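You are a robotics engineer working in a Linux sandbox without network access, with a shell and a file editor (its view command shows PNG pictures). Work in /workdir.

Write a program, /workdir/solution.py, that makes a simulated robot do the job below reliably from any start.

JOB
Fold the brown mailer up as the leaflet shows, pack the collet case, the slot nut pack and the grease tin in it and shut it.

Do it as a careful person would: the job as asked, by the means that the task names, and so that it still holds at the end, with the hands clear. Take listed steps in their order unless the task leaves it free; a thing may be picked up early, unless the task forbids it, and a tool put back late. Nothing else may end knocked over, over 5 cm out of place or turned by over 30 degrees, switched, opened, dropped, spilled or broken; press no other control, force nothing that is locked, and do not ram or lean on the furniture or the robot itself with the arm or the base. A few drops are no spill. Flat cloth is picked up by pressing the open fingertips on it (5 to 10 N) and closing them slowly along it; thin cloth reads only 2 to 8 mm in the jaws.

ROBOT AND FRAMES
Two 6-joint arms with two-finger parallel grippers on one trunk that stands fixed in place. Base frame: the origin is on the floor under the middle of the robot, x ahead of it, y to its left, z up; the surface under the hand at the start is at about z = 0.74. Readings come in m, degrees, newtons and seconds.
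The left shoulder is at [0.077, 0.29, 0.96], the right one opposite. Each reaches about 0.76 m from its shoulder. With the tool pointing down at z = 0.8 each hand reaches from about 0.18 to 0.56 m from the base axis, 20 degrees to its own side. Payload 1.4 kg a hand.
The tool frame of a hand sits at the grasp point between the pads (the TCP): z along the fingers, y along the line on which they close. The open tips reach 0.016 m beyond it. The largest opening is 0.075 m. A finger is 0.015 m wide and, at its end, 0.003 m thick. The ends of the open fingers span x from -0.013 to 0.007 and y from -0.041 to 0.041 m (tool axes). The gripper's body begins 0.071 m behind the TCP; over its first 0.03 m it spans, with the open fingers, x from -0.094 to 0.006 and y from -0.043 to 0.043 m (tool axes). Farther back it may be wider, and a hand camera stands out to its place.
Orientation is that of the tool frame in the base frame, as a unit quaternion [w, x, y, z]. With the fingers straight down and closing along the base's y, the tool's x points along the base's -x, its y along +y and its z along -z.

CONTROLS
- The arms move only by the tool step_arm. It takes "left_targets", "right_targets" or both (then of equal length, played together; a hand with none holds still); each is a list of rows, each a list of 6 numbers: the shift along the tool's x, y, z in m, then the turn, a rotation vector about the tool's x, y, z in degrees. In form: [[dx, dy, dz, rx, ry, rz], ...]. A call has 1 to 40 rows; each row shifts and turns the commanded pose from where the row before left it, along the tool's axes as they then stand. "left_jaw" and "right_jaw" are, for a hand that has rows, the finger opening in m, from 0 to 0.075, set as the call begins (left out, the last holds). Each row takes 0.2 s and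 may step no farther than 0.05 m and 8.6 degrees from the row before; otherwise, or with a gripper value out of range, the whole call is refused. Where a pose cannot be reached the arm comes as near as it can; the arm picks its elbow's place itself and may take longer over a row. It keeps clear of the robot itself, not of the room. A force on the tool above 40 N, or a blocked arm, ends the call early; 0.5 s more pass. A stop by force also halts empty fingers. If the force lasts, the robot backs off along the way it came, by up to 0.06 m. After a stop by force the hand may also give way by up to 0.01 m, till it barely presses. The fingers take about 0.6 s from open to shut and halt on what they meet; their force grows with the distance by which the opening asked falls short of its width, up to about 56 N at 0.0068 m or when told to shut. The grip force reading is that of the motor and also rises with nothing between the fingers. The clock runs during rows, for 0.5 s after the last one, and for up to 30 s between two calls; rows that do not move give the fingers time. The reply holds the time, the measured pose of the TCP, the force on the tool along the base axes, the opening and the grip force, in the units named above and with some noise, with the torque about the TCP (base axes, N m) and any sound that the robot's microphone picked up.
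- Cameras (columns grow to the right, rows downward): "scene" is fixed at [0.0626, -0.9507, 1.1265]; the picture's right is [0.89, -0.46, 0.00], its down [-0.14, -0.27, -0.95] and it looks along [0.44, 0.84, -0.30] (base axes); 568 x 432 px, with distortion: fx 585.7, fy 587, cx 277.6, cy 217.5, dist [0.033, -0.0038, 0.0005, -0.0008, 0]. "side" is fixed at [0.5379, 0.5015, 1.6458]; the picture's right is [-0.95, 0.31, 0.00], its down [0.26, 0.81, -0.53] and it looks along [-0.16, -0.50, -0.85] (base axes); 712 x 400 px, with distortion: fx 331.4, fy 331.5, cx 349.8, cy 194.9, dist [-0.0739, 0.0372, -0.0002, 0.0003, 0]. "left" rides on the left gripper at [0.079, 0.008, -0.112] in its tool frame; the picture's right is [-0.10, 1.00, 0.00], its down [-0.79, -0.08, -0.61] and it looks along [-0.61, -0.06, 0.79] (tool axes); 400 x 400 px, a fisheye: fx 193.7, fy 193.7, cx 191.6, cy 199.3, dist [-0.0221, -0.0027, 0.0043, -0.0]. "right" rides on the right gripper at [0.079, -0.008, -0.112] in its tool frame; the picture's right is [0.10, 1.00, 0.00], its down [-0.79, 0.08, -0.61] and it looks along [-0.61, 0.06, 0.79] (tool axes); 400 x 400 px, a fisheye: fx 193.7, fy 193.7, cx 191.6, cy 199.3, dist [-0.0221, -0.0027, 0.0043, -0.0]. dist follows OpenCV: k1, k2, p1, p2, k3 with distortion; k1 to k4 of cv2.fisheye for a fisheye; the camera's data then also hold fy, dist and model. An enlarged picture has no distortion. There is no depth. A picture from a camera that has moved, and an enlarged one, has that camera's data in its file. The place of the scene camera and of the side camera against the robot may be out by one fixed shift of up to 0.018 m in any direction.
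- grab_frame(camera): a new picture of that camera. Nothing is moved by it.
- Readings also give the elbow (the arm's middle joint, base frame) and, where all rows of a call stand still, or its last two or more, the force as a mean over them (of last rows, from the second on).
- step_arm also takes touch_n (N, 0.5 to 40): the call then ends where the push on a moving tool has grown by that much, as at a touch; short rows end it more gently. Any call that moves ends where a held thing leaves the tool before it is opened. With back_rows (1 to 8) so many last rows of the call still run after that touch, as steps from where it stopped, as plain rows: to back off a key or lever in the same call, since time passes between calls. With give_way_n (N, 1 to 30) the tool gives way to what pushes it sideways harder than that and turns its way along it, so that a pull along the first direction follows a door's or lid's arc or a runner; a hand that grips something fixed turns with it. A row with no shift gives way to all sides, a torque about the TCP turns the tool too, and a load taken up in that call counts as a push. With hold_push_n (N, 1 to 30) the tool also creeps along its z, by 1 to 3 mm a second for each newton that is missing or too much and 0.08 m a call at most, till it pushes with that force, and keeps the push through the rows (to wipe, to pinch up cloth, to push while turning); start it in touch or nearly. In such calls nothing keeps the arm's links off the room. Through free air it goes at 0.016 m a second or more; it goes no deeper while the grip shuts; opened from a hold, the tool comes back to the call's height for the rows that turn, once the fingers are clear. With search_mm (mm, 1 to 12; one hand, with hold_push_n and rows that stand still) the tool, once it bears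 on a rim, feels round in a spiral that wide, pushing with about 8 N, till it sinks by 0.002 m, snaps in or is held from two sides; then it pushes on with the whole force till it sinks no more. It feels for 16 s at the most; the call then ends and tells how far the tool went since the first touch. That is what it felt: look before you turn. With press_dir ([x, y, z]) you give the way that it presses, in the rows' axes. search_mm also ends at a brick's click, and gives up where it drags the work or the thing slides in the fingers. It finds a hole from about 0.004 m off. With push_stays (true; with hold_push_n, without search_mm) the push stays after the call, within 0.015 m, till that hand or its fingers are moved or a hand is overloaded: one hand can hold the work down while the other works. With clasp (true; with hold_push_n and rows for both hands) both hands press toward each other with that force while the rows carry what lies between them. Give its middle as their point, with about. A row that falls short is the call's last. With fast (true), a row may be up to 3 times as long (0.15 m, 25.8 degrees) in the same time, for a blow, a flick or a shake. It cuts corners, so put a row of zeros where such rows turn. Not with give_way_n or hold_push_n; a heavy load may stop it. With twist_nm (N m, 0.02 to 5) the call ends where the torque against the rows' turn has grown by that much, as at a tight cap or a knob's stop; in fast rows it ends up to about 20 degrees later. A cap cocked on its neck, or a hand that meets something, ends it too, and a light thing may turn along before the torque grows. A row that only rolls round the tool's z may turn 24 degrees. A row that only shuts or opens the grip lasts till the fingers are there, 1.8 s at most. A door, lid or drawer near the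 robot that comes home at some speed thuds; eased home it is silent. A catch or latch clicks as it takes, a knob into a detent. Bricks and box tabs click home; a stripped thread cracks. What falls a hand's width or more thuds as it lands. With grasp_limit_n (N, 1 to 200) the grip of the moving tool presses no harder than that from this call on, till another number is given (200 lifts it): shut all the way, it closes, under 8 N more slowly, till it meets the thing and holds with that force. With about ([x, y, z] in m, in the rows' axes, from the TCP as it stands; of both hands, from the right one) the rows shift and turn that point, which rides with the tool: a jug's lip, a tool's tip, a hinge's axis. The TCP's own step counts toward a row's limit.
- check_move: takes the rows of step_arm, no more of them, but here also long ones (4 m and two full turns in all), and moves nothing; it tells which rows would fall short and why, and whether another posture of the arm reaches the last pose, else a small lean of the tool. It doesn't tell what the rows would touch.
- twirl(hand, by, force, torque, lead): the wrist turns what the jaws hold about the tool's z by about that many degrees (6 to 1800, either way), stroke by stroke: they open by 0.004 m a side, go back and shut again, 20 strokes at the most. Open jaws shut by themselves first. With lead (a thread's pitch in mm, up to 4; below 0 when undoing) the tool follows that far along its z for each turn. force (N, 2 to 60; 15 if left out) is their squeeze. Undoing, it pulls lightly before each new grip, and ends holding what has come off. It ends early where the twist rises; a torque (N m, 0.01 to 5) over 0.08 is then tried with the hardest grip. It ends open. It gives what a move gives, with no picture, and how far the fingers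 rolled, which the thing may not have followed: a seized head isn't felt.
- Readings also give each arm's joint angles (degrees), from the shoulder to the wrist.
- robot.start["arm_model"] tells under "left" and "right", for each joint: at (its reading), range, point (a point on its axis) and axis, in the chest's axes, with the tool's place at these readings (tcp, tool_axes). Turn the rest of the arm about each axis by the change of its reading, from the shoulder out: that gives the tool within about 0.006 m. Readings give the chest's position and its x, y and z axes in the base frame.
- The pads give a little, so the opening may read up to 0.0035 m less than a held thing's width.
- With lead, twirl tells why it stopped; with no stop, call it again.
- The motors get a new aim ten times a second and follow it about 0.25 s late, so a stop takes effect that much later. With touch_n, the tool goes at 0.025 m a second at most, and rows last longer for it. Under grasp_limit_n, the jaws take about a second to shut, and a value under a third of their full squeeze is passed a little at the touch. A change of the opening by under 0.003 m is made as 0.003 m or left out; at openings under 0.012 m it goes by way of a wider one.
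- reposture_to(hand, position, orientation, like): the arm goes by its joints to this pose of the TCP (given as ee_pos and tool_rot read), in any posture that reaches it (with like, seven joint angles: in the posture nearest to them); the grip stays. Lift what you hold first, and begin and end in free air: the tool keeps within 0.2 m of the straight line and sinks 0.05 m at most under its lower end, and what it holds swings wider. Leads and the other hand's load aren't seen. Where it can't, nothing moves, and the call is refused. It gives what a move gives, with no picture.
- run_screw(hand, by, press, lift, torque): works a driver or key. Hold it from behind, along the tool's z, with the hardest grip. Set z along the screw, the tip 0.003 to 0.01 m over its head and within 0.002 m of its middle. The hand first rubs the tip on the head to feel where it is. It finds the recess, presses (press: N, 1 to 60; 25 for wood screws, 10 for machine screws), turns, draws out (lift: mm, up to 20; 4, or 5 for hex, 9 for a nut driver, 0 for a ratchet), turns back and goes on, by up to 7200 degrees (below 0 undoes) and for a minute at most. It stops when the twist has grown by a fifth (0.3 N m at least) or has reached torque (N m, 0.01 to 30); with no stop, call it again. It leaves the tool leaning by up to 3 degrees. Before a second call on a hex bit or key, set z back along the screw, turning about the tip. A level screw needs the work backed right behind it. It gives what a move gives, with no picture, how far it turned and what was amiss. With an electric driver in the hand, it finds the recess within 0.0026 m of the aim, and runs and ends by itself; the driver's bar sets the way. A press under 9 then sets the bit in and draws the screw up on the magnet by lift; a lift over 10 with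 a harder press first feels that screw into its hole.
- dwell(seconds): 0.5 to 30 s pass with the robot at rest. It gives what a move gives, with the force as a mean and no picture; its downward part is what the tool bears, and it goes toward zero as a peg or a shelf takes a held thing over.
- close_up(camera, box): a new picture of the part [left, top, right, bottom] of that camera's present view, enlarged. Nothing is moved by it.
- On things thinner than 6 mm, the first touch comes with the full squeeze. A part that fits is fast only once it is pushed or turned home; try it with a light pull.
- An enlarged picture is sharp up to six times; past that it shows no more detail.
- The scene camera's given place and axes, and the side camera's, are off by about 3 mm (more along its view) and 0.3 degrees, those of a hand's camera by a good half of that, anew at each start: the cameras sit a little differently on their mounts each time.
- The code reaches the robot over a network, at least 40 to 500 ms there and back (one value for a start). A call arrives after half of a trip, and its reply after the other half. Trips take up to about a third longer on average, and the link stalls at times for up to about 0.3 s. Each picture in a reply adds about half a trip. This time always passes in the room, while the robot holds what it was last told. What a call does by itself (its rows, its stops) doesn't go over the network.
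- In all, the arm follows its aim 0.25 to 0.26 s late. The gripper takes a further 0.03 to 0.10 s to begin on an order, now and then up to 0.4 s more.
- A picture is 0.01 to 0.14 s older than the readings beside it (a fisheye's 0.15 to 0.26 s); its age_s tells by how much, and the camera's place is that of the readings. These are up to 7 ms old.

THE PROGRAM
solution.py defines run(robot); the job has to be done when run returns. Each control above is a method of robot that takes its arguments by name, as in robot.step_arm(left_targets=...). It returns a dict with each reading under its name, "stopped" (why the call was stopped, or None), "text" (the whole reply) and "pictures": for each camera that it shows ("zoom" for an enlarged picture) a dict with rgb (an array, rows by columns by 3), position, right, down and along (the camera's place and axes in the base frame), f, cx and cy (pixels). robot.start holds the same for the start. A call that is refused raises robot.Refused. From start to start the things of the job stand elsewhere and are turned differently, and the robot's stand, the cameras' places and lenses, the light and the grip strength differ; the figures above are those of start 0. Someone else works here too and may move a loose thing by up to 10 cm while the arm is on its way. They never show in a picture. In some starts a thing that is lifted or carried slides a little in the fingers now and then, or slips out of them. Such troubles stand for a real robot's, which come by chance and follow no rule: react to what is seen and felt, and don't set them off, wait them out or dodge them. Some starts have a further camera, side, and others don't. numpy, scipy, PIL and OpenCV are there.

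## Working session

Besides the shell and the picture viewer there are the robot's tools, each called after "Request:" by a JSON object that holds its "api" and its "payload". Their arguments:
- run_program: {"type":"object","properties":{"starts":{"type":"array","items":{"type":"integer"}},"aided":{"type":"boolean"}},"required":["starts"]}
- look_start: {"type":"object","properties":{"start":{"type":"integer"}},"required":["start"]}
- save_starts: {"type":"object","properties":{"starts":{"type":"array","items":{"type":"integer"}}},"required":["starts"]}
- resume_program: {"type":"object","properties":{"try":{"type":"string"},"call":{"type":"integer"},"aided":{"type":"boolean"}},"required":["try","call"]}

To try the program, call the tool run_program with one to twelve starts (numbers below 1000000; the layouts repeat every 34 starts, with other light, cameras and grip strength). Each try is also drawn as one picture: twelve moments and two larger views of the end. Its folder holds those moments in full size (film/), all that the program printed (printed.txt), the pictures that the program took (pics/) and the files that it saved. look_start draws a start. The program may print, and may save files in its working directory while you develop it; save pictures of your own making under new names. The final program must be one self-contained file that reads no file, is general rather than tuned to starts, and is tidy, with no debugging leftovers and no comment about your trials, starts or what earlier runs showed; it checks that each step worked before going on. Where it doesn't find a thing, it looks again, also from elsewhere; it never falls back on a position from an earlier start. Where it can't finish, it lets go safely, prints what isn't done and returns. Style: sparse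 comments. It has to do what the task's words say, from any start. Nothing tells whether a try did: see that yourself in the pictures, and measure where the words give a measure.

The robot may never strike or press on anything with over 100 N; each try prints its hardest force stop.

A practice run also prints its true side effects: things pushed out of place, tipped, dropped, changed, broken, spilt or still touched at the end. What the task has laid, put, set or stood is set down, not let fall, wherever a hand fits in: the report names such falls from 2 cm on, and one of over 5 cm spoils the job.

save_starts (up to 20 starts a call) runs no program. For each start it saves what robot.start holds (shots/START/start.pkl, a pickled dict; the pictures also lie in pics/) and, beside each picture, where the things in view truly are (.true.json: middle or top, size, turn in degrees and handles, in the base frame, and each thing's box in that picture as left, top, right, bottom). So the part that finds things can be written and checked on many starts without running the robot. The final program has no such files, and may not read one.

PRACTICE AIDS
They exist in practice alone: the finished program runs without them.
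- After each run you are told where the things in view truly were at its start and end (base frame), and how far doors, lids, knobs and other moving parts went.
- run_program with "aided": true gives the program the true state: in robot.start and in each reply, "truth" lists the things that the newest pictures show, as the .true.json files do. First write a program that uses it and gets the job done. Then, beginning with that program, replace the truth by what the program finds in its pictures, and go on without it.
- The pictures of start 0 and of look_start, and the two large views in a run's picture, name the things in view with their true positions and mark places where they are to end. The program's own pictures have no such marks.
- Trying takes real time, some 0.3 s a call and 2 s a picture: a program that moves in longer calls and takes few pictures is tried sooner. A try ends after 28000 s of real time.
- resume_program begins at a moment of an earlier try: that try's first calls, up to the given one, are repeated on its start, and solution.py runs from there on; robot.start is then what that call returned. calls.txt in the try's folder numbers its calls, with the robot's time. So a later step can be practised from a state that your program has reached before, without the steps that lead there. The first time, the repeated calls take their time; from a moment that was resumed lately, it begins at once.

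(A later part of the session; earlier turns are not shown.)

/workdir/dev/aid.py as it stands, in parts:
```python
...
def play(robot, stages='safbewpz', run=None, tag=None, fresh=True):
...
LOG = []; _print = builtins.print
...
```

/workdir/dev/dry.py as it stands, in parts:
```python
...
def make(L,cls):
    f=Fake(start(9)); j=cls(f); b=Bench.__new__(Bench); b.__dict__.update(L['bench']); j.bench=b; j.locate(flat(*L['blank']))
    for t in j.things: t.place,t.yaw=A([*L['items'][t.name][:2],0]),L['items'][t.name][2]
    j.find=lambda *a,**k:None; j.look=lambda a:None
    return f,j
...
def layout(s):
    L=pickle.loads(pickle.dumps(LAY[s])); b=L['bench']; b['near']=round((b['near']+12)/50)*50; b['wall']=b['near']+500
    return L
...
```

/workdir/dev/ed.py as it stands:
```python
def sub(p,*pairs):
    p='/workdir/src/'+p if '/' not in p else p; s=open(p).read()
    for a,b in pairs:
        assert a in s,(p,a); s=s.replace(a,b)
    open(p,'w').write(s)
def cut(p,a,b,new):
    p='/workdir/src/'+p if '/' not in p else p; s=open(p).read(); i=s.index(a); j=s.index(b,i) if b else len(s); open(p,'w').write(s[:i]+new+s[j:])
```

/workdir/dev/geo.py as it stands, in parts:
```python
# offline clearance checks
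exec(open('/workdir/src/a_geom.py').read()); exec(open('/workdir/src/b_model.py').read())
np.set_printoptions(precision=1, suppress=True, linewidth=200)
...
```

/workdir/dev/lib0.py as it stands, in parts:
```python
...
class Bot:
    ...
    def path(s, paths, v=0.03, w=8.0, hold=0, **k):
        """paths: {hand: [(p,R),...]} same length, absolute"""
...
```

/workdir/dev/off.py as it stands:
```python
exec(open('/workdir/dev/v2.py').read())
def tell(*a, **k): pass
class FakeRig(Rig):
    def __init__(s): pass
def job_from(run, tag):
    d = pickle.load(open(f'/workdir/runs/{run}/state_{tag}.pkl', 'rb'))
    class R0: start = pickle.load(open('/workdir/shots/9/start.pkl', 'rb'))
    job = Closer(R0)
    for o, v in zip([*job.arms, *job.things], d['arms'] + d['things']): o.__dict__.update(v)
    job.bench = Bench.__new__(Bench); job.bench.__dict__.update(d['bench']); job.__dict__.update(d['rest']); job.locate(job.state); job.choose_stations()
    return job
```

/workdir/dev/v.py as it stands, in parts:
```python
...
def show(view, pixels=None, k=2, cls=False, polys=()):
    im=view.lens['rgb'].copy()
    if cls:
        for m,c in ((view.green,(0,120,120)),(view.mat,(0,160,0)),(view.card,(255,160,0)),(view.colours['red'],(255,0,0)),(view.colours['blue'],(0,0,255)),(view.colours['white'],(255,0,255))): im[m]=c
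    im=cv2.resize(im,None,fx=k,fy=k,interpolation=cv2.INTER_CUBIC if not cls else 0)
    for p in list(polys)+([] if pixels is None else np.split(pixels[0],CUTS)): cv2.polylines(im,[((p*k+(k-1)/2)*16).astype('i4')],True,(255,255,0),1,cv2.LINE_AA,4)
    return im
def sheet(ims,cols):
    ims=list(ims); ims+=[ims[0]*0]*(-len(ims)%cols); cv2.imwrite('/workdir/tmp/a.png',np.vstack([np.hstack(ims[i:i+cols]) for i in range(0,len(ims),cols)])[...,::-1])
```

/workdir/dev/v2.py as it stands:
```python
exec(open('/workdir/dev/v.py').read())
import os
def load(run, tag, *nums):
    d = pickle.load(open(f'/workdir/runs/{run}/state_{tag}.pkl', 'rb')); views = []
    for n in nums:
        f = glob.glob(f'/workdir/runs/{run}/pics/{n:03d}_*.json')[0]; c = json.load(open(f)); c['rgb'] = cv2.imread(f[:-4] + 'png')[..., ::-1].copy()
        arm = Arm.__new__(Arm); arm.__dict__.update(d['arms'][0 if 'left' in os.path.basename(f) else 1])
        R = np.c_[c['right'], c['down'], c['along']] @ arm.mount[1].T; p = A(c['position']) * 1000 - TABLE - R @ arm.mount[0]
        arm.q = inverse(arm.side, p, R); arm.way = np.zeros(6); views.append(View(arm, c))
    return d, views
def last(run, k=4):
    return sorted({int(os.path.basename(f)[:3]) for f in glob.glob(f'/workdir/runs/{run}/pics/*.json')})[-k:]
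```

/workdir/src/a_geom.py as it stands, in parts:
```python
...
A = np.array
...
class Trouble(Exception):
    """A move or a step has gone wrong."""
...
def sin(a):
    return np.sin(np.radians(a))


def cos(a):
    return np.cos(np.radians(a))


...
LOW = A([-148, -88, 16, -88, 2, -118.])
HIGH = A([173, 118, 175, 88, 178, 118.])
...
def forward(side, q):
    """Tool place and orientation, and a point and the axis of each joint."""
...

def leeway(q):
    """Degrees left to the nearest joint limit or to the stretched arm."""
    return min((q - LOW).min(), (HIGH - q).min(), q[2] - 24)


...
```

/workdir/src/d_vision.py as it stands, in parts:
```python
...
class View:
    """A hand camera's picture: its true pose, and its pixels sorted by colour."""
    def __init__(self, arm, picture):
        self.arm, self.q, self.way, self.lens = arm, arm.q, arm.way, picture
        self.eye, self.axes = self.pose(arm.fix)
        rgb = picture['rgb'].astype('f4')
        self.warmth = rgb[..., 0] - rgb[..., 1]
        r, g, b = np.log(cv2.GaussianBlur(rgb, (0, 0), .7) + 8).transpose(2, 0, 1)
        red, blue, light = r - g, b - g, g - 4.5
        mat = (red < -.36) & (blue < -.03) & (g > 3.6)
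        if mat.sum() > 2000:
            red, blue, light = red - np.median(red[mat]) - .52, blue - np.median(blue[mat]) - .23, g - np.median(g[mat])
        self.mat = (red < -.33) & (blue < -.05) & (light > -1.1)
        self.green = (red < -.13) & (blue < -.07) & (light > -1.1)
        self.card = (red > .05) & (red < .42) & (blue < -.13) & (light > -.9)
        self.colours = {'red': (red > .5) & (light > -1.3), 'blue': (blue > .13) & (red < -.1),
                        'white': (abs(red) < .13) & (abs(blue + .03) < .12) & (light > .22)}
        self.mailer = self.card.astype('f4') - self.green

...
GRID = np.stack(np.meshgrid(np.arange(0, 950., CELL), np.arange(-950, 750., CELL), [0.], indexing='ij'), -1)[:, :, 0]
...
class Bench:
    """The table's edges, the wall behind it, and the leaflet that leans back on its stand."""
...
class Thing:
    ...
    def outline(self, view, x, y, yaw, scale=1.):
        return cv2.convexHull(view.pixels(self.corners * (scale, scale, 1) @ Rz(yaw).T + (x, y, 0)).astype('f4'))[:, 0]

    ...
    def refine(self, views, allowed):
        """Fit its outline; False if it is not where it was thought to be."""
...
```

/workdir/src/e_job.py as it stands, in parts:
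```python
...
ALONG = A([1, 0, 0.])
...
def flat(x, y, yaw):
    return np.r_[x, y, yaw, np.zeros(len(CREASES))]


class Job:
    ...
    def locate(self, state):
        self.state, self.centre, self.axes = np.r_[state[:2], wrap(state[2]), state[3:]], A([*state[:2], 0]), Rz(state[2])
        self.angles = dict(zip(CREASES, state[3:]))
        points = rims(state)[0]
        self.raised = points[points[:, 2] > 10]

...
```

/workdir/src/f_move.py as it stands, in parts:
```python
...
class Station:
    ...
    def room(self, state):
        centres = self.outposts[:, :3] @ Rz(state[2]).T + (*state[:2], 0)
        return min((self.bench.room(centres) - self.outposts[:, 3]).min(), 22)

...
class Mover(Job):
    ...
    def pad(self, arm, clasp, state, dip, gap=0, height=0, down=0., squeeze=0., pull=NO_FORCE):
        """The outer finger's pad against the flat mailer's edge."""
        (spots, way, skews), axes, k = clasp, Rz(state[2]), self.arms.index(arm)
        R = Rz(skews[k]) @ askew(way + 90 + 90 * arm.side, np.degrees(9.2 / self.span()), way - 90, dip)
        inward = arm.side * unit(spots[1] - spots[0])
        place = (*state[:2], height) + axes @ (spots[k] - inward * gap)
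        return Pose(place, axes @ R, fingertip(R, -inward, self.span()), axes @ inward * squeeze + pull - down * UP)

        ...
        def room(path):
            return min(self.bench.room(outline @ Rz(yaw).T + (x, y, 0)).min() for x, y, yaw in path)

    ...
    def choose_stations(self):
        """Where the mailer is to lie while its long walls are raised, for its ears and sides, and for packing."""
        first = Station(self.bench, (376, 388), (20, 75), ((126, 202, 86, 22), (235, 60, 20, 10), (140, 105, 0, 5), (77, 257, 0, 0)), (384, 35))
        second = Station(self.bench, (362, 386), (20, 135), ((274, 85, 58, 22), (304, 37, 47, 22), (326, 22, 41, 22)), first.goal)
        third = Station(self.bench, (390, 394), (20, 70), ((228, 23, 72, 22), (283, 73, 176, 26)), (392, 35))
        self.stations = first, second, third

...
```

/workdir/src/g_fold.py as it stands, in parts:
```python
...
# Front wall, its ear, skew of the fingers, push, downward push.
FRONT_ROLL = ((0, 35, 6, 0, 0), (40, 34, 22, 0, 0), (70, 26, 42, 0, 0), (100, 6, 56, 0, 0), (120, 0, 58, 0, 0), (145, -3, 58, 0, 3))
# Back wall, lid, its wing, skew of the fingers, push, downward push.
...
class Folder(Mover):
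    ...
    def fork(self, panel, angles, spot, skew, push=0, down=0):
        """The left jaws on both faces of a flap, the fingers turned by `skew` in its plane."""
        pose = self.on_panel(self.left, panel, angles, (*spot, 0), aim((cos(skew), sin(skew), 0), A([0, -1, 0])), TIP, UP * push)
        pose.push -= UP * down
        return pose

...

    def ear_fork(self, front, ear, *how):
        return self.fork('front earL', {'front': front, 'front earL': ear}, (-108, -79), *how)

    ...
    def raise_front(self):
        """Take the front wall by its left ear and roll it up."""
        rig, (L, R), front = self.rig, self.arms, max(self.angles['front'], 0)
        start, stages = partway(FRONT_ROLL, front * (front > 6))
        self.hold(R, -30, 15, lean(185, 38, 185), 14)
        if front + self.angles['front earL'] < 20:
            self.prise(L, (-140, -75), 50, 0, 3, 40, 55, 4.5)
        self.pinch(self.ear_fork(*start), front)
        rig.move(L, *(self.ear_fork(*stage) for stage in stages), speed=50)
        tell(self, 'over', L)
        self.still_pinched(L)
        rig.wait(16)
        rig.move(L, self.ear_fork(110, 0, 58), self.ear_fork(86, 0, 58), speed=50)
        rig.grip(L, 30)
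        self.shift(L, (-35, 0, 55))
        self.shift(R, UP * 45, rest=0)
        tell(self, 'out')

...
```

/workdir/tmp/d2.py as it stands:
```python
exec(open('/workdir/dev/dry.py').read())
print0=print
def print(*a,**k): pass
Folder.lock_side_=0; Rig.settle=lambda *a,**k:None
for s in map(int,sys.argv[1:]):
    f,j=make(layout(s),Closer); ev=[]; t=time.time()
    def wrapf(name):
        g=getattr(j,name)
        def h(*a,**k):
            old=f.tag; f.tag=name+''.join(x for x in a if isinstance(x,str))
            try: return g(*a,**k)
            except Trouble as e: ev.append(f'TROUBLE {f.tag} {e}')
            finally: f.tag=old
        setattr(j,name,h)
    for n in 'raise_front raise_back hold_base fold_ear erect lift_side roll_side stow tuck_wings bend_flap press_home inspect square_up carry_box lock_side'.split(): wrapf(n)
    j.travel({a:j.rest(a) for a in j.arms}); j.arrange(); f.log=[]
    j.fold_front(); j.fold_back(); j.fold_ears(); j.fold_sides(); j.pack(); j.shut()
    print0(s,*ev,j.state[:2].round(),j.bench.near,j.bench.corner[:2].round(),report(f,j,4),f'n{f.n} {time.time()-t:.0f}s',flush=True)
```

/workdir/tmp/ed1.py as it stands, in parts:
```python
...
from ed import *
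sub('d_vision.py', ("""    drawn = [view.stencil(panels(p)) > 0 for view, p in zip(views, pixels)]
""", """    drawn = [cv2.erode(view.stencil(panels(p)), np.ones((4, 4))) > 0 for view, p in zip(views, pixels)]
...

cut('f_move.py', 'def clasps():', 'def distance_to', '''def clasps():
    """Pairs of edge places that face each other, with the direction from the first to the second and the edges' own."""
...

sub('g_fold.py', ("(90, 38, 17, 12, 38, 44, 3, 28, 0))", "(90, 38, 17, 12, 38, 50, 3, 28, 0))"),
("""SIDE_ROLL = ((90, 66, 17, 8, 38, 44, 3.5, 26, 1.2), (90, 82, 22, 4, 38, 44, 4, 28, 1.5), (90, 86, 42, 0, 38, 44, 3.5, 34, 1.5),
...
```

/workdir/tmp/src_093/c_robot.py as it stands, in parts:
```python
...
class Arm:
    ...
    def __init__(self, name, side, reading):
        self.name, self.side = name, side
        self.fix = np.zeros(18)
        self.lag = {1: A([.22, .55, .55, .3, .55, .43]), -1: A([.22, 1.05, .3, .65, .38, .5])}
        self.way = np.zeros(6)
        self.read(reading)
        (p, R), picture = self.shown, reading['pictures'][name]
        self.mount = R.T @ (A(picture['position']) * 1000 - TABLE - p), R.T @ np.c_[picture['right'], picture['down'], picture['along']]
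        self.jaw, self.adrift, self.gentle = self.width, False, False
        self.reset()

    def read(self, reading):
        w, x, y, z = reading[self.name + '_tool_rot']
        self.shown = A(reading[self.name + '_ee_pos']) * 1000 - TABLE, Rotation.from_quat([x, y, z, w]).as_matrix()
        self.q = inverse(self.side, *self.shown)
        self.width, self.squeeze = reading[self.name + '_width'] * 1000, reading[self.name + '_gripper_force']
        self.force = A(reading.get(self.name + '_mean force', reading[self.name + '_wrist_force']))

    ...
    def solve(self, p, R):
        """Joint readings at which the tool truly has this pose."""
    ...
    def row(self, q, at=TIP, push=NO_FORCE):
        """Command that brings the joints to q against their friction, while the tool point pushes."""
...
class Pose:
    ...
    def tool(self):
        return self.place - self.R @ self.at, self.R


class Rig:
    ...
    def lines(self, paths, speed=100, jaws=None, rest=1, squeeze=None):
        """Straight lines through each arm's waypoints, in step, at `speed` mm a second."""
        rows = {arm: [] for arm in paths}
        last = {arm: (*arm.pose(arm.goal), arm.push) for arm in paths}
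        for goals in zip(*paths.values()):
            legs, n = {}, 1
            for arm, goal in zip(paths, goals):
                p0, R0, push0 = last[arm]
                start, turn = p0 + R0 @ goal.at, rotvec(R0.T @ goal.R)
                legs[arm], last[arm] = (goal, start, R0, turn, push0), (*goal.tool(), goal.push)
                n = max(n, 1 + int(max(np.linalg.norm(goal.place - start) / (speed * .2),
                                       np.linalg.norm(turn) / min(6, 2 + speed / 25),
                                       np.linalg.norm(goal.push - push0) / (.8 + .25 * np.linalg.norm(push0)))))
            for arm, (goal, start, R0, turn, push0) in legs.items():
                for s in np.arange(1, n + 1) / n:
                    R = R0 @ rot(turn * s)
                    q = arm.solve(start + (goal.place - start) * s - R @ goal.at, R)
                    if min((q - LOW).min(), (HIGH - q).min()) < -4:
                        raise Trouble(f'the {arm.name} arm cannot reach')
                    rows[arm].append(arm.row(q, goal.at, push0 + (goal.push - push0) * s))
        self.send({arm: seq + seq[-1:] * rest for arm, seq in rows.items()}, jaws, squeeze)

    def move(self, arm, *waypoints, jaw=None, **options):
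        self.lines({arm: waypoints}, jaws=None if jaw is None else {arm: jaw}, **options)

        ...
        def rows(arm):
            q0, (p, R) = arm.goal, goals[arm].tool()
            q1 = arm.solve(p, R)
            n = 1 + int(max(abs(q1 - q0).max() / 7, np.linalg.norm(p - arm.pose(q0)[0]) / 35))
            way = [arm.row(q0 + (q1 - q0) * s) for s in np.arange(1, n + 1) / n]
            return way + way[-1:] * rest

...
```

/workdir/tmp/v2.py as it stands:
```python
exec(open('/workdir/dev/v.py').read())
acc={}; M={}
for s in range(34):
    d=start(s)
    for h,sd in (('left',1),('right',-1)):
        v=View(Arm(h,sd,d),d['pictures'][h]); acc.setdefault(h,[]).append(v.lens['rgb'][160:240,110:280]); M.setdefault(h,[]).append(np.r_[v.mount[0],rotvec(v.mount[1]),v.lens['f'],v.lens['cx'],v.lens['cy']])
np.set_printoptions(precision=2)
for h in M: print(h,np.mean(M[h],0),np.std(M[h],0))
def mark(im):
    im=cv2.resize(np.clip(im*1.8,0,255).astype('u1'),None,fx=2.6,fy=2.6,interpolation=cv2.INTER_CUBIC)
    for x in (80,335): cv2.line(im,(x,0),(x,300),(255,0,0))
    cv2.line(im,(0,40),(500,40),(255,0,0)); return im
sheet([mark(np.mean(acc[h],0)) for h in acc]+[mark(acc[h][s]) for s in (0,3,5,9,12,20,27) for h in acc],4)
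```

View /workdir/tmp/a.png

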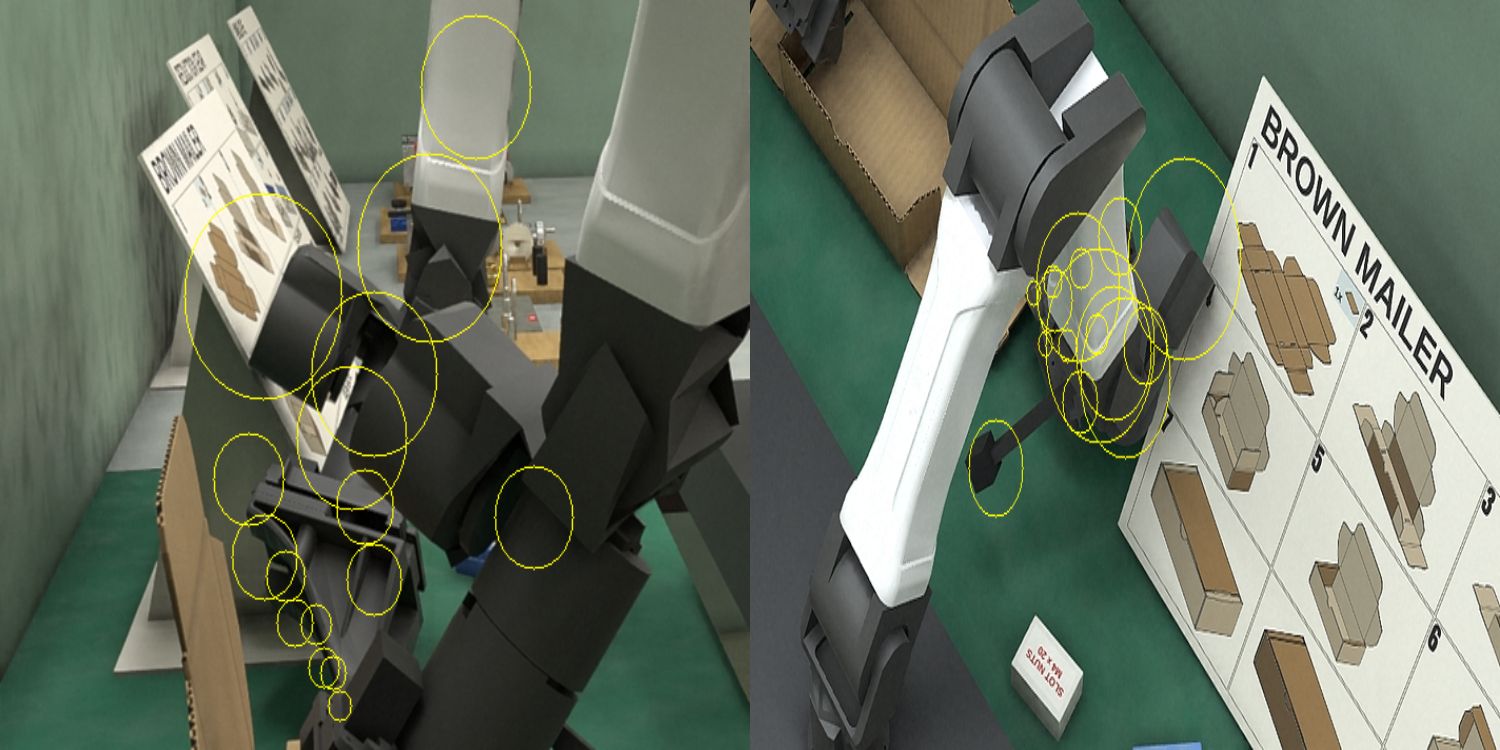

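```bash
cd /workdir; cat > tmp/e1.py <<'E'
exec(open('/workdir/dev/ed.py').read())
sub('f_move.py',
("((274, 85, 58, 22), (304, 37, 47, 22), (326, 22, 41, 22)), first.goal)", "((274, 85, 58, 22), (335, 22, 42, 22), (356, 35, 179, 52), (374, 15, 171, 52)), first.goal)"),
("((228, 23, 72, 22), (283, 73, 176, 26))", "((228, 23, 72, 22), (283, 73, 176, 26), (308, 23, 212, 52))"),
# approach a pad from nearer by
("place = (*state[:2], height) + axes @ (spots[k] - inward * gap)", "place = (*state[:2], height) + axes @ (spots[k] - inward * gap) - ALONG * max(height - 10, 0) / 3"))
sub('g_fold.py',
("rig.move(L, self.ear_fork(110, 0, 58), self.ear_fork(86, 0, 58), speed=50)", "rig.move(L, self.ear_fork(110, 0, 58, 0, 4), self.ear_fork(86, 0, 58, 0, 7), speed=50)"))
E
python3 tmp/e1.py; cat > tmp/t2.py <<'E'
exec(open('/workdir/dev/dry.py').read())
for s in (1,2,4,5,6,7,8,10,13,22,25,28,31):
    f,j=make(layout(s),Closer); j.choose_stations(); print(s, j.bench.left, [(st.goal[:2].round().tolist(), round(st.room(st.goal))) for st in j.stations])
E
python3 tmp/t2.py; python3 tmp/d2.py 8 1
cat > tmp/t1.py <<'E'
exec(open('/workdir/dev/off.py').read())
import itertools
j = job_from('113_start102', 'a'); L = j.left; print(L.fix[:12])
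for st in ((380, 39, -92.5), (385, 35, -90), (376, 35, -90), (376, 75, -90), (376, 75, -94), (376, 2, -94), (397, 85, -86), (397, 2, -86), (371, 85, -86)):
    j.locate(flat(*st)); qs = A([L.solve(*j.ear_fork(*s).tool()) for s in FRONT_ROLL + ((110, 0, 58), (86, 0, 58))]); print(st, (qs - LOW).min(0).round(), (HIGH - qs).min(0).round())
print(qs.round())
E
python3 tmp/t1.py
```

```text
1 385.0 [([376.0, 35.0], 17), ([374.0, 51.0], 22), ([392.0, 34.0], 22)]
2 410.0 [([376.0, 35.0], 17), ([374.0, 51.0], 22), ([392.0, 34.0], 22)]
4 445.0 [([376.0, 35.0], 17), ([374.0, 93.0], 22), ([392.0, 34.0], 22)]
5 540.0 [([376.0, 75.0], 17), ([362.0, 135.0], 21), ([392.0, 34.0], 22)]
6 305.0 [([376.0, 36.0], 17), ([374.0, 36.0], 22), ([392.0, 36.0], 22)]
7 500.0 [([376.0, 35.0], 17), ([374.0, 93.0], 22), ([392.0, 34.0], 22)]
8 540.0 [([376.0, 75.0], 17), ([362.0, 135.0], 18), ([392.0, 70.0], 22)]
10 490.0 [([385.0, 35.0], 22), ([386.0, 41.0], 22), ([392.0, 34.0], 22)]
13 490.0 [([385.0, 35.0], 22), ([386.0, 62.0], 22), ([392.0, 34.0], 22)]
22 490.0 [([376.0, 75.0], 22), ([374.0, 93.0], 22), ([392.0, 34.0], 22)]
25 360.0 [([376.0, 35.0], 17), ([374.0, 102.0], 22), ([392.0, 34.0], 22)]
28 550.0 [([379.0, 35.0], 22), ([368.0, 62.0], 21), ([392.0, 34.0], 22)]
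31 555.0 [([376.0, 55.0], 16), ([362.0, 135.0], 22), ([392.0, 34.0], 22)]
8 [392.  70.] 150 [ 402. -189.] press_home:leafR=-0 square_up:leafR=-0 raise_back:wallL=3 n341 6s
1 [392.  34.] 150 [ 374. -330.] raise_back:wallL=5 press_home:plateL=15 stow:plateR=15 n311 4s
[ 2.5  0.6 -1.  -4.3  0.5 -0.1 -3.1 -0.3  3.7  0.2 -0.9  0. ]
(380, 39, -92.5) [146. 116.  56.  92.  32. 123.] [172.  46.  38.  -7. 121.  24.]
(385, 35, -90) [146. 115.  59.  85.  33. 129.] [171.  48.  35.  -4. 120.  22.]
(376, 35, -90) [146. 114.  63.  83.  33. 129.] [171.  49.  33.  -2. 120.  22.]
(376, 75, -90) [138. 115.  62.  99.  32. 114.] [178.  49.  35.  -4. 119.  26.]
(376, 75, -94) [138. 118.  54. 109.  32. 107.] [177.  45.  40.  -9. 116.  28.]
(376, 2, -94) [152. 117.  54.  83.  33. 132.] [165.  46.  38.  -7. 120.  20.]
(397, 85, -86) [137. 115.  60.  94.  32. 119.] [180.  48.  35.  -5. 120.  25.]
(397, 2, -86) [153. 115.  61.  65.  37. 148.] [163.  49.  32.   1. 118.   8.]
(371, 85, -86) [136. 112.  70.  91.  32. 118.] [181.  52.  29.   1. 120.  25.]
[[-12.  36. 143.   3.  34.  -0.]
 [-11.  39. 130.  25.  40.  22.]
 [-10.  37. 130.  28.  48.  49.]
 [ -9.  36. 126.  38.  56.  80.]
 [ -8.  46. 111.  59.  58.  89.]
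 [ -8.  66.  86.  87.  58.  93.]
 [ -8.  39. 121.  46.  58.  89.]
 [ -8.  24. 146.  12.  57.  88.]]
```

```bash
cd /workdir; cat > tmp/t1.py <<'E'
exec(open('/workdir/dev/off.py').read())
j = job_from('113_start102', 'a'); L = j.left
j.locate(flat(376, 75, -94))
for a in (145, 141, 137):
  for ear in (-3, 5):
    print(a, ear, [(sk, L.solve(*j.ear_fork(a, ear, sk).tool())[3].round()) for sk in (40, 46, 52, 58, 64, 70)])
E
python3 tmp/t1.py | sed 's/np.float64//g'; grep -h "over at \[-1[01]" runs/113_*/log.txt | grep "front=" | cut -c1-110; grep -h -A3 "saved f" runs/113_*/log.txt | grep -o "front=8[0-9]\|front=7[0-9]" | sort | uniq -c
```

```text
145 -3 [(40, (90.0)), (46, (93.0)), (52, (95.0)), (58, (97.0)), (64, (100.0)), (70, (103.0))]
145 5 [(40, (101.0)), (46, (102.0)), (52, (104.0)), (58, (105.0)), (64, (107.0)), (70, (109.0))]
141 -3 [(40, (86.0)), (46, (88.0)), (52, (90.0)), (58, (92.0)), (64, (95.0)), (70, (97.0))]
141 5 [(40, (97.0)), (46, (97.0)), (52, (98.0)), (58, (100.0)), (64, (101.0)), (70, (102.0))]
137 -3 [(40, (82.0)), (46, (83.0)), (52, (85.0)), (58, (87.0)), (64, (89.0)), (70, (91.0))]
137 5 [(40, (93.0)), (46, (93.0)), (52, (93.0)), (58, (94.0)), (64, (95.0)), (70, (96.0))]
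[75] over at [-112  -38   14] F [ 2  8 -4] w2.7 | 387,31 y-90.7 t1 front=139 back=1 feL=-3 feR=-10 beR=1
[71] over at [-112  -47   17] F [ 3 10 -4] w2.7 | 386,42 y-87.6 t5 front=138 back=5 feL=-1 feR=-7 outerR=2
[109] over at [-112  -42   14] F [ 2 13 -6] w2.6 | 385,35 y-93.0 t2 front=139 back=3 feL=-2 feR=-8
[99] over at [-113  -34   12] F [ 2  6 -5] w2.7 | 392,32 y-93.1 t1 front=140 feL=-4 feR=-10 beR=1
[91] over at [-113  -42   14] F [ 2  9 -4] w3.0 | 387,26 y-91.2 t2 front=139 back=2 feL=-3 feR=-10
[101] over at [-111  -45   13] F [ 1  8 -4] w2.7 | 386,22 y-91.5 t3 front=139 back=3 feL=-2 feR=-8
[99] over at [-116  -34   11] F [ 3  3 -4] w2.4 | 389,73 y-91.9 t0 front=140 feL=-4 feR=-10 beR=1
[116] over at [-114  -43   15] F [ 3  9 -4] w2.7 | 386,35 y-91.9 t3 front=139 back=3 feL=-2 feR=-8 beR=1
[144] over at [-115  -33   11] F [ 4  5 -4] w2.3 | 397,36 y-92.0 t0 front=140 feL=-5 feR=-11 beR=1
[140] over at [-114  -33   12] F [ 3  6 -6] w2.4 | 392,36 y-96.5 t0 front=139 feL=-4 feR=-10 beR=1
      1 front=83
```

```bash
cd /workdir; cat > tmp/e1.py <<'E'
exec(open('/workdir/dev/ed.py').read())
sub('a_geom.py',
('''def leeway(q):''', '''def in_range(side, q, at):
    """Joint angles with the wrist's within their ranges; the others keep the tool point `at` in its place."""
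    p, R = forward(side, q)[:2]
    place, q = p + R @ at, np.r_[q[:3], np.clip(q, LOW, HIGH)[3:]]
    for _ in range(3):
        p, R, points, axes = forward(side, q)
        miss = place - p - R @ at
        if miss @ miss > .01:
            q[:3] += np.degrees(np.linalg.lstsq(np.cross(axes, p + R @ at - points)[:3].T, miss, rcond=.05)[0])
    return q


def leeway(q):'''))
sub('c_robot.py',
('''                    if min((q - LOW).min(), (HIGH - q).min()) < -4:
                        raise Trouble(f'the {arm.name} arm cannot reach')
                    rows[arm].append(arm.row(q, goal.at,''', '''                    if leeway(q) < -11:
                        raise Trouble(f'the {arm.name} arm cannot reach')
                    rows[arm].append(arm.row(in_range(arm.side, q, goal.at), goal.at,'''))
sub('g_fold.py',
("(145, -3, 58, 0, 3))", "(143, -6, 57, 0, 3))"),
('''    def ear_fork(self, front, ear, *how):
        return self.fork('front earL', {'front': front, 'front earL': ear}, (-108, -79), *how)''',
'''    def ear_fork(self, front, ear, skew, *how):
        """The fingers turn about the middle of their pads, 9 mm behind the tips."""
        return self.fork('front earL', {'front': front, 'front earL': ear}, (9 * cos(skew) - 117, 9 * sin(skew) - 80), skew, *how)'''),
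("rig.move(L, self.ear_fork(110, 0, 58, 0, 4), self.ear_fork(86, 0, 58, 0, 7), speed=50)", "rig.move(L, self.ear_fork(110, 0, 58, 0, 2), self.ear_fork(86, 0, 58, 0, 2), speed=50)\n        tell(self, 'back', L)"))
E
python3 tmp/e1.py; cat > dev/x6.py <<'E'
def run(robot):
    play(robot, 'f', '113_start102', 'a', False); _print(''.join(LOG[2:]))
E
dev/b.sh dev/x6.py
```

```text
ok
```

Request:
{"api": "resume_program", "payload": {"try": "113_start102", "call": 107, "aided": true}}

```text
start 102: the program ran to its end; ended at 250 s after 27 calls; force stops 1, the hardest at 45 N; side effects: none; picture: runs/120_start102/film.png
truly, at the start (base frame, m): brown mailer middle [0.486, 0.077, 0.741], turned 42.0 degrees; collet case middle [0.41, -0.392, 0.75], turned -61.0 degrees; brown mailer inside top [0.484, 0.08, 0.743], turned 42.0 degrees; slot nut pack middle [0.381, -0.187, 0.751], turned 89.0 degrees; grease tin middle [0.581, 0.349, 0.749], turned -111.0 degrees; brown mailer left inner wall middle [0.354, -0.043, 0.741], turned to 0.0 degrees (shut 90.0, open 0.0); brown mailer left wall top middle [0.375, -0.024, 0.741], turned to 0.0 degrees (shut 90.0, open 0.0); brown mailer left outer wall middle [0.398, -0.004, 0.741], turned to -0.0 degrees (shut 90.0, open 0.0); brown mailer left front ear middle [0.456, -0.058, 0.741], turned to -0.0 degrees (shut 90.0, open 0.0); brown mailer left back ear middle [0.349, 0.059, 0.741], turned to 0.0 degrees (shut 90.0, open 0.0); brown mailer left lid wing middle [0.303, 0.128, 0.741], turned to 0.0 degrees (shut 90.0, open 0.0); brown mailer front wall middle [0.54, 0.018, 0.741], turned to 0.0 degrees (shut 90.0, open 0.0); brown mailer tuck flap middle [0.328, 0.251, 0.741], turned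 to -0.0 degrees (shut 90.0, open 0.0); brown mailer back wall middle [0.432, 0.137, 0.741], turned to -0.0 degrees (shut 90.0, open 0.0); brown mailer right lid wing middle [0.453, 0.264, 0.741], turned to 0.0 degrees (shut 90.0, open 0.0); brown mailer lid middle [0.379, 0.195, 0.741], turned to -0.0 degrees (shut 90.0, open 0.0)
truly, at the end (base frame, m): brown mailer middle [0.378, 0.053, 0.742], turned -90.0 degrees; collet case middle [0.41, -0.392, 0.75], turned -61.0 degrees; brown mailer inside top [0.382, 0.053, 0.743], turned -90.0 degrees; slot nut pack middle [0.35, -0.299, 0.751], turned 1.0 degrees; grease tin middle [0.581, 0.349, 0.749], turned -111.0 degrees; brown mailer left inner wall middle [0.378, 0.232, 0.742], turned to 0.0 degrees (shut 90.0, open 0.0); brown mailer left wall top middle [0.378, 0.203, 0.742], turned to 0.0 degrees (shut 90.0, open 0.0); brown mailer right inner wall middle [0.377, -0.126, 0.742], turned to 0.0 degrees (shut 90.0, open 0.0); brown mailer left back ear middle [0.457, 0.166, 0.742], turned to 0.2 degrees (shut 90.0, open 0.0); brown mailer right back ear middle [0.457, -0.06, 0.742], turned to 1.3 degrees (shut 90.0, open 0.0); brown mailer right wall top middle [0.377, -0.097, 0.742], turned to -0.0 degrees (shut 90.0, open 0.0); brown mailer left outer wall middle [0.378, 0.173, 0.742], turned to 0.0 degrees (shut 90.0, open 0.0); brown mailer left front ear middle [0.322, 0.167, 0.767], turned to 2.1 degrees (shut 90.0, open 0.0); brown mailer right outer wall middle [0.377, -0.067, 0.742], turned to 0.1 degrees (shut 90.0, open 0.0); brown mailer right front ear middle [0.32, -0.06, 0.766], turned to -1.2 degrees (shut 90.0, open 0.0); brown mailer right lid wing middle [0.538, -0.049, 0.742], turned to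 0.8 degrees (shut 90.0, open 0.0)
truly, parts that move: brown mailer left inner wall turns from 90 (shut) to 0 (open) degrees: 0 at the start, 0 to 0 on the way, 0 at the end; brown mailer left wall top turns from 90 (shut) to 0 (open) degrees: 0 at the start, 0 to 0 on the way, 0 at the end; brown mailer left outer wall turns from 90 (shut) to 0 (open) degrees: -0 at the start, -0 to -0 on the way, 0 at the end; brown mailer left front ear turns from 90 (shut) to 0 (open) degrees: -0 at the start, -4.9 to 38 on the way, 2.1 at the end; brown mailer left back ear turns from 90 (shut) to 0 (open) degrees: 0 at the start, 0 to 0.2 on the way, 0.2 at the end; brown mailer left lid wing turns from 90 (shut) to 0 (open) degrees: 0 at the start, -0.4 to 0 on the way, -0.3 at the end; brown mailer front wall turns from 90 (shut) to 0 (open) degrees: 0 at the start, 0 to 139.7 on the way, 83.2 at the end; brown mailer tuck flap turns from 90 (shut) to 0 (open) degrees: -0 at the start, -0 to -0 on the way, -0 at the end
[131] out | 378,53 y-90.1 t0 front=83 feL=2
[134] seen [381.1  36.8 -92.6] err [  3.1 -16.2  -2.4] 
== saved f at call 134 t=250

[115] prised 39 r47/50 at [-126  -76   30] F [4 0 0] w75.0 | 376,53 y-90.2 t0 feL=38
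[116] let go | 376,53 y-90.2 t0 feL=14
[123] shut at [-108  -82   13] F [ 2 -1  0] w2.2 | 376,53 y-90.2 t0 feL=36
[124] over at [-113  -38   14] F [ 1  4 -5] w2.2 | 378,53 y-90.1 t0 front=140 feL=-5 feR=-10
[126] back at [-114  -53   18] F [-2 -3  4] w2.2 | 378,53 y-90.1 t0 front=85 feL=-0 feR=-1
[131] out | 378,53 y-90.1 t0 front=83 feL=2
[134] seen [381.1  36.8 -92.6] err [  3.1 -16.2  -2.4] 
== saved f at call 134 t=250
```

```bash
cd /workdir; cut -c1-150 runs/113_start110/log.txt | head -24; ls runs/113_start110/pics | grep png | tail -22 | tr '\n' ' '; cat > tmp/t1.py <<'E'
exec(open('/workdir/dev/off.py').read())
run = '113_start110'; nums = [n for n in last(run, 40) if n > 36]
d, views = load(run, 's', *nums); j = job_from(run, 's'); t = j.things[0]
sheet([cv2.putText(show(v, k=1), str(n), (4, 16), 0, .6, (255, 255, 0)) for v, n in zip(views[:4], nums)] + [show(v, k=1, cls=True) for v in views[:4]], 4)
E
python3 tmp/t1.py
```

```text
[36] good [1, 1, 1, 1, 1, 1, 1, 1, 1, 1, 1, 1, 1, 1, 1, 1, 1, 1, 1] | 318,165 y170.9 t0 
[36] seen [322.3 163.2 170.8] err [ 4.3 -1.8 -0.1] 
stations [376.  75. -90.] [362. 135. -90.] [392.   33.6 -90. ]
== saved s at call 36 t=68
[42] collet [484.  18.] err [ 2. -4.] 1
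[46] collet [465.  -23.5] err [-17.  -45.5] 87
[49] collet [454.  31.] err [-28.   9.] -21
[52] collet [486.  20.] err [ 4. -2.] -1
[56] collet [461. -15.] err [-21. -37.] 58
[59] collet [449.  16.] err [-33.  -6.] 16
[62] collet [465. -24.] err [-17. -46.] -88
[65] collet [453.   11.5] err [-29.  -10.5] 33
FAILED Trouble('the collet case cannot be picked up') [('arrange', 1241), ('clear', 1113), ('park', 1078), ('pick_up', 1063)]
[65]  | 318,165 y170.9 t0 
014_left.png 016_left.png 019_left.png 023_right.png 025_right.png 028_right.png 030_right.png 033_right.png 035_right.png 038_right.png 041_right.png 045_left.png 046_right.png 050_right.png 054_left.png 059_right.png 063_right.png 067_left.png 072_right.png 076_right.png 080_right.png 084_right.png 
```

View /workdir/tmp/a.png

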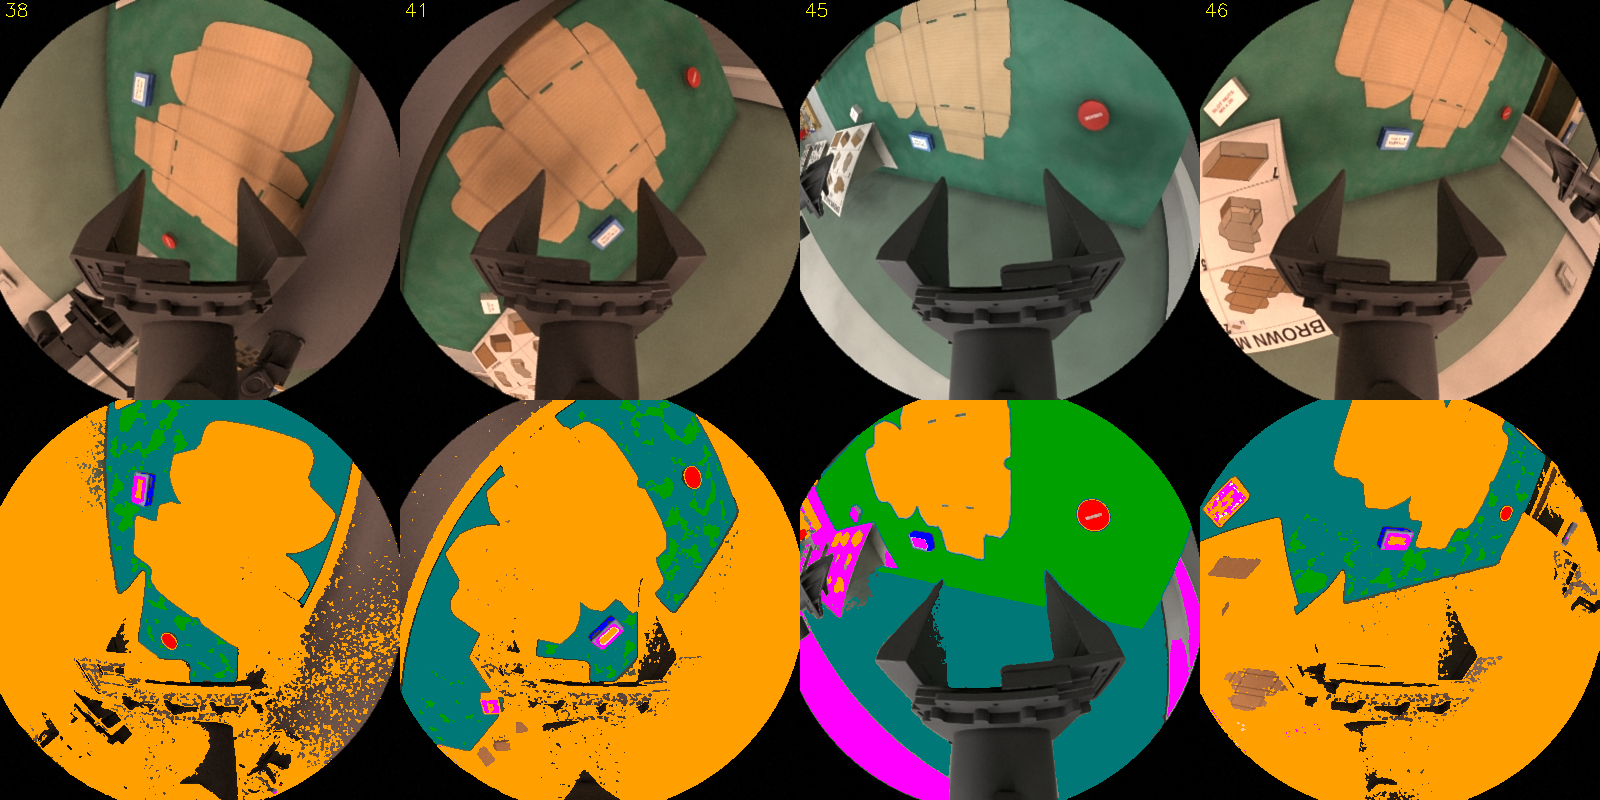

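```bash
cd /workdir; cat > tmp/t1.py <<'E'
import glob, cv2, numpy as np, re, os
np.set_printoptions(precision=2, suppress=True, linewidth=200)
seen = {}
for d in sorted(glob.glob('runs/*_start*')):
    s = d.split('start')[1]
    fs = sorted(glob.glob(d + '/pics/*_left.png') + glob.glob(d + '/pics/*_right.png'))
    if len(fs) > len(seen.get(s, [])): seen[s] = fs
rows = []
for s, fs in seen.items():
    for cam in ('left', 'right'):
        out = []
        for f in [f for f in fs if cam in os.path.basename(f)][::3]:
            rgb = cv2.imread(f)[..., ::-1].astype('f4')
            if rgb.shape[0] != 400: continue
            r, g, b = np.log(cv2.GaussianBlur(rgb, (0, 0), .7) + 8).transpose(2, 0, 1); red, blue = r - g, b - g
            lit = (g > 3.6) & (blue < .05); p = np.percentile(red[lit], 4); m = lit & (red < p + .15)
            out.append((p, np.median(red[m]), np.median(blue[m]), np.median(g[m]), m.sum(), ((red < -.36) & (blue < -.03) & (g > 3.6)).sum()))
        if len(out) > 3:
            o = np.array(out); rows.append((np.median(o[:, 1]), s, cam, len(o), np.r_[o[:, 1].min(), o[:, 1].max(), o[:, 2].min(), o[:, 2].max(), o[:, 3].min(), o[:, 3].max()], int(o[:, 4].min()), int(o[:, 5].min())))
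rows.sort(key=lambda r: r[0]); print(len(rows))
for r in rows[:4] + rows[len(rows) // 2:len(rows) // 2 + 3] + rows[-10:]: print(f'{r[0]:.2f}', *r[1:])
print(min(r[4][2] for r in rows), max(r[4][3] for r in rows), min(r[4][4] for r in rows), max(r[4][5] for r in rows), min(r[5] for r in rows), max(r[4][1] - r[4][0] for r in rows))
E
python3 tmp/t1.py
```

```text
96
-0.63 41 right 9 [-0.65 -0.62 -0.17 -0.16  4.34  4.5 ] 20662 22134
-0.60 49 left 8 [-0.62 -0.58 -0.23 -0.22  4.52  4.78] 18835 20361
-0.59 34 left 9 [-0.6  -0.58 -0.19 -0.18  4.45  4.59] 15219 16352
-0.56 133 left 11 [-0.57 -0.55 -0.22 -0.21  4.42  4.66] 20678 21797
-0.51 35 right 12 [-0.52 -0.49 -0.2  -0.19  4.5   4.63] 23942 24559
-0.51 83 left 9 [-0.53 -0.5  -0.24 -0.23  4.55  4.68] 17640 17925
-0.50 106 left 11 [-0.53 -0.5  -0.21 -0.21  4.39  4.52] 24631 25449
-0.47 100 left 9 [-0.48 -0.45 -0.24 -0.24  4.57  4.78] 19876 19676
-0.47 100 right 10 [-0.47 -0.45 -0.25 -0.24  4.49  4.69] 28539 28332
-0.46 76 right 13 [-0.48 -0.45 -0.19 -0.18  4.31  4.52] 19527 19666
-0.46 108 left 10 [-0.49 -0.45 -0.25 -0.24  4.4   4.55] 25528 25218
-0.46 72 right 13 [-0.47 -0.44 -0.3  -0.29  4.38  4.59] 26128 25955
-0.45 130 left 10 [-0.47 -0.44 -0.31 -0.3   4.45  4.6 ] 15780 15512
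-0.44 79 right 11 [-0.46 -0.43 -0.26 -0.25  4.38  4.55] 18973 18580
-0.43 46 right 10 [-0.45 -0.42 -0.28 -0.27  4.62  4.76] 23001 22488
-0.40 8 left 11 [-0.41 -0.39 -0.31 -0.3   4.36  4.57] 25304 20076
-0.26 110 right 6 [-0.28 -0.25 -0.33 -0.32  4.63  4.76] 19947 226
-0.3300173282623291 -0.15792250633239746 4.00452184677124 4.955381870269775 6916 0.05949258804321289
```

```bash
cd /workdir; cat > tmp/e1.py <<'E'
exec(open('/workdir/dev/ed.py').read())
cut('d_vision.py', "        r, g, b = np.log(", "        self.mat = (red", '''        r, g, b = np.log(cv2.GaussianBlur(rgb, (0, 0), .7) + 8).transpose(2, 0, 1)
        # The green mat sets the white balance. In a camera's first picture it is the greenest large area.
        shades, greenness = np.dstack([r - g + .52, b - g + .23, g]), 2 * g - r - b
        if arm.balance is None:
            arm.balance = np.median(shades[greenness > np.percentile(greenness, 96) - .12], 0)
        mat = (abs(shades - arm.balance) < (.16, .2, .9)).all(2)
        red, blue, light = (shades - (np.median(shades[mat], 0) if mat.sum() > 2000 else arm.balance) - (.52, .23, 0)).transpose(2, 0, 1)
''')
sub('c_robot.py', ("self.jaw, self.adrift, self.gentle = self.width, False, False", "self.jaw, self.adrift, self.gentle, self.balance = self.width, False, False, None"))
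sub('/workdir/dev/v2.py', ("arm.way = np.zeros(6);", "arm.way = np.zeros(6); arm.__dict__.setdefault('balance', None);"))
sub('/workdir/dev/aid.py', ("        job.bench = Bench.__new__", "        for a, v in zip(job.arms, d['arms']): a.balance = v.get('balance')\n        job.bench = Bench.__new__"))
E
python3 tmp/e1.py; cat > tmp/t1.py <<'E'
exec(open('/workdir/dev/off.py').read())
run = '113_start110'; nums = [n for n in last(run, 40) if n > 36]
d, views = load(run, 's', *nums); j = job_from(run, 's'); t = j.things[0]
ims = []
for v, n in zip(views, nums):
    t.place, t.yaw = A([480, 20, 0.]), 0; ok = t.refine([v], np.ones(GRID.shape[:2], bool)); print(n, ok, t.place, t.yaw % 180)
    if n in (38, 41, 46, 59): ims.append(show(v, k=1, cls=True, polys=[t.outline(v, *t.place[:2], t.yaw)]))
v = views[2]
for gain in ((.75, 1, 1.3), (1.2, 1.2, 1.2), (1.7, 1.6, 1.5), (.45, .5, .55)):
    v.arm.balance = None; c = dict(v.lens, rgb=np.clip(v.lens['rgb'] * A(gain), 0, 255).astype('u1')); ims.append(show(View(v.arm, c), k=1, cls=True))
sheet(ims, 4)
E
python3 tmp/t1.py
```

```text
38 True [488.  20.   0.] 80.0
41 True [486.  22.   0.] 82.0
45 True [486.  19.   0.] 80.0
46 True [484.5  23.    0. ] 80.0
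50 True [485.  21.   0.] 84.0
54 True [485.  17.   0.] 80.0
59 True [485.  20.   0.] 79.0
63 True [484.  22.   0.] 82.0
67 True [485.  18.   0.] 81.0
72 True [484.5  20.5   0. ] 80.0
76 True [484.  22.   0.] 80.0
80 True [486.5  18.5   0. ] 80.0
84 True [484.   21.5   0. ] 79.0
```

View /workdir/tmp/a.png

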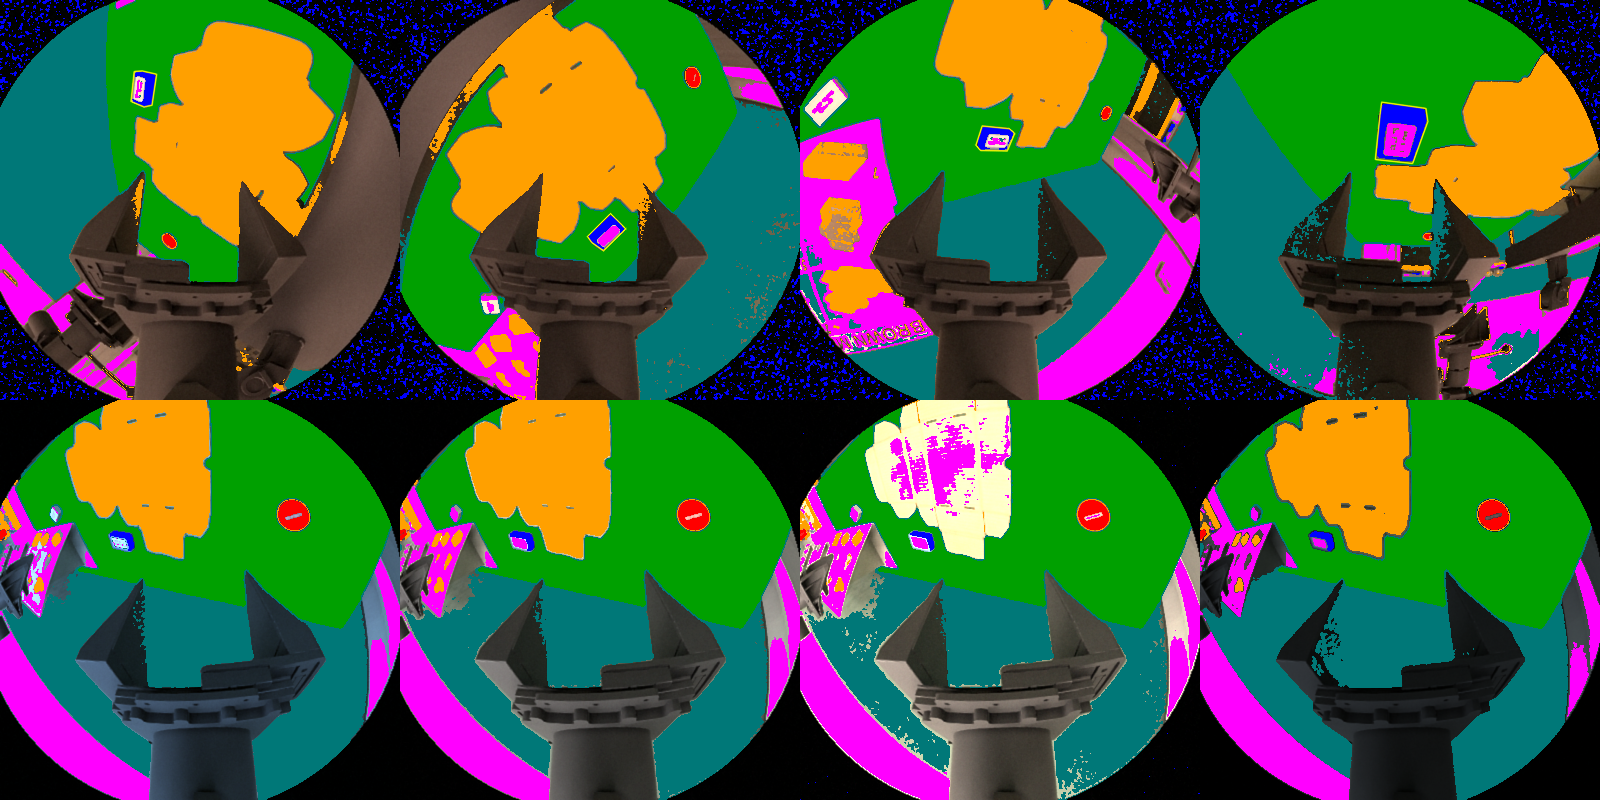

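```bash
cd /workdir; cat > tmp/e1.py <<'E'
exec(open('/workdir/dev/ed.py').read())
sub('d_vision.py', ('''        self.card = (red > .05) & (red < .42) & (blue < -.13) & (light > -.9)
        self.colours = {'red': (red > .5) & (light > -1.3), 'blue': (blue > .13) & (red < -.1),
                        'white': (abs(red) < .13) & (abs(blue + .03) < .12) & (light > .22)}
''', '''        glare = (rgb.max(2) > 245) & (rgb.min(2) > 180)
        self.card = (red > .05) & (red < .42) & (blue < -.13) & (light > -.9) & ~glare
        self.colours = {'red': (red > .5) & (light > -1.3), 'blue': (blue > .13) & (red < -.1) & (light > -1.7) & ~glare,
                        'white': (abs(red) < .13) & (abs(blue + .03) < .12) & (light > .22) | glare}
'''))
E
python3 tmp/e1.py
```

```text
(no output)
```

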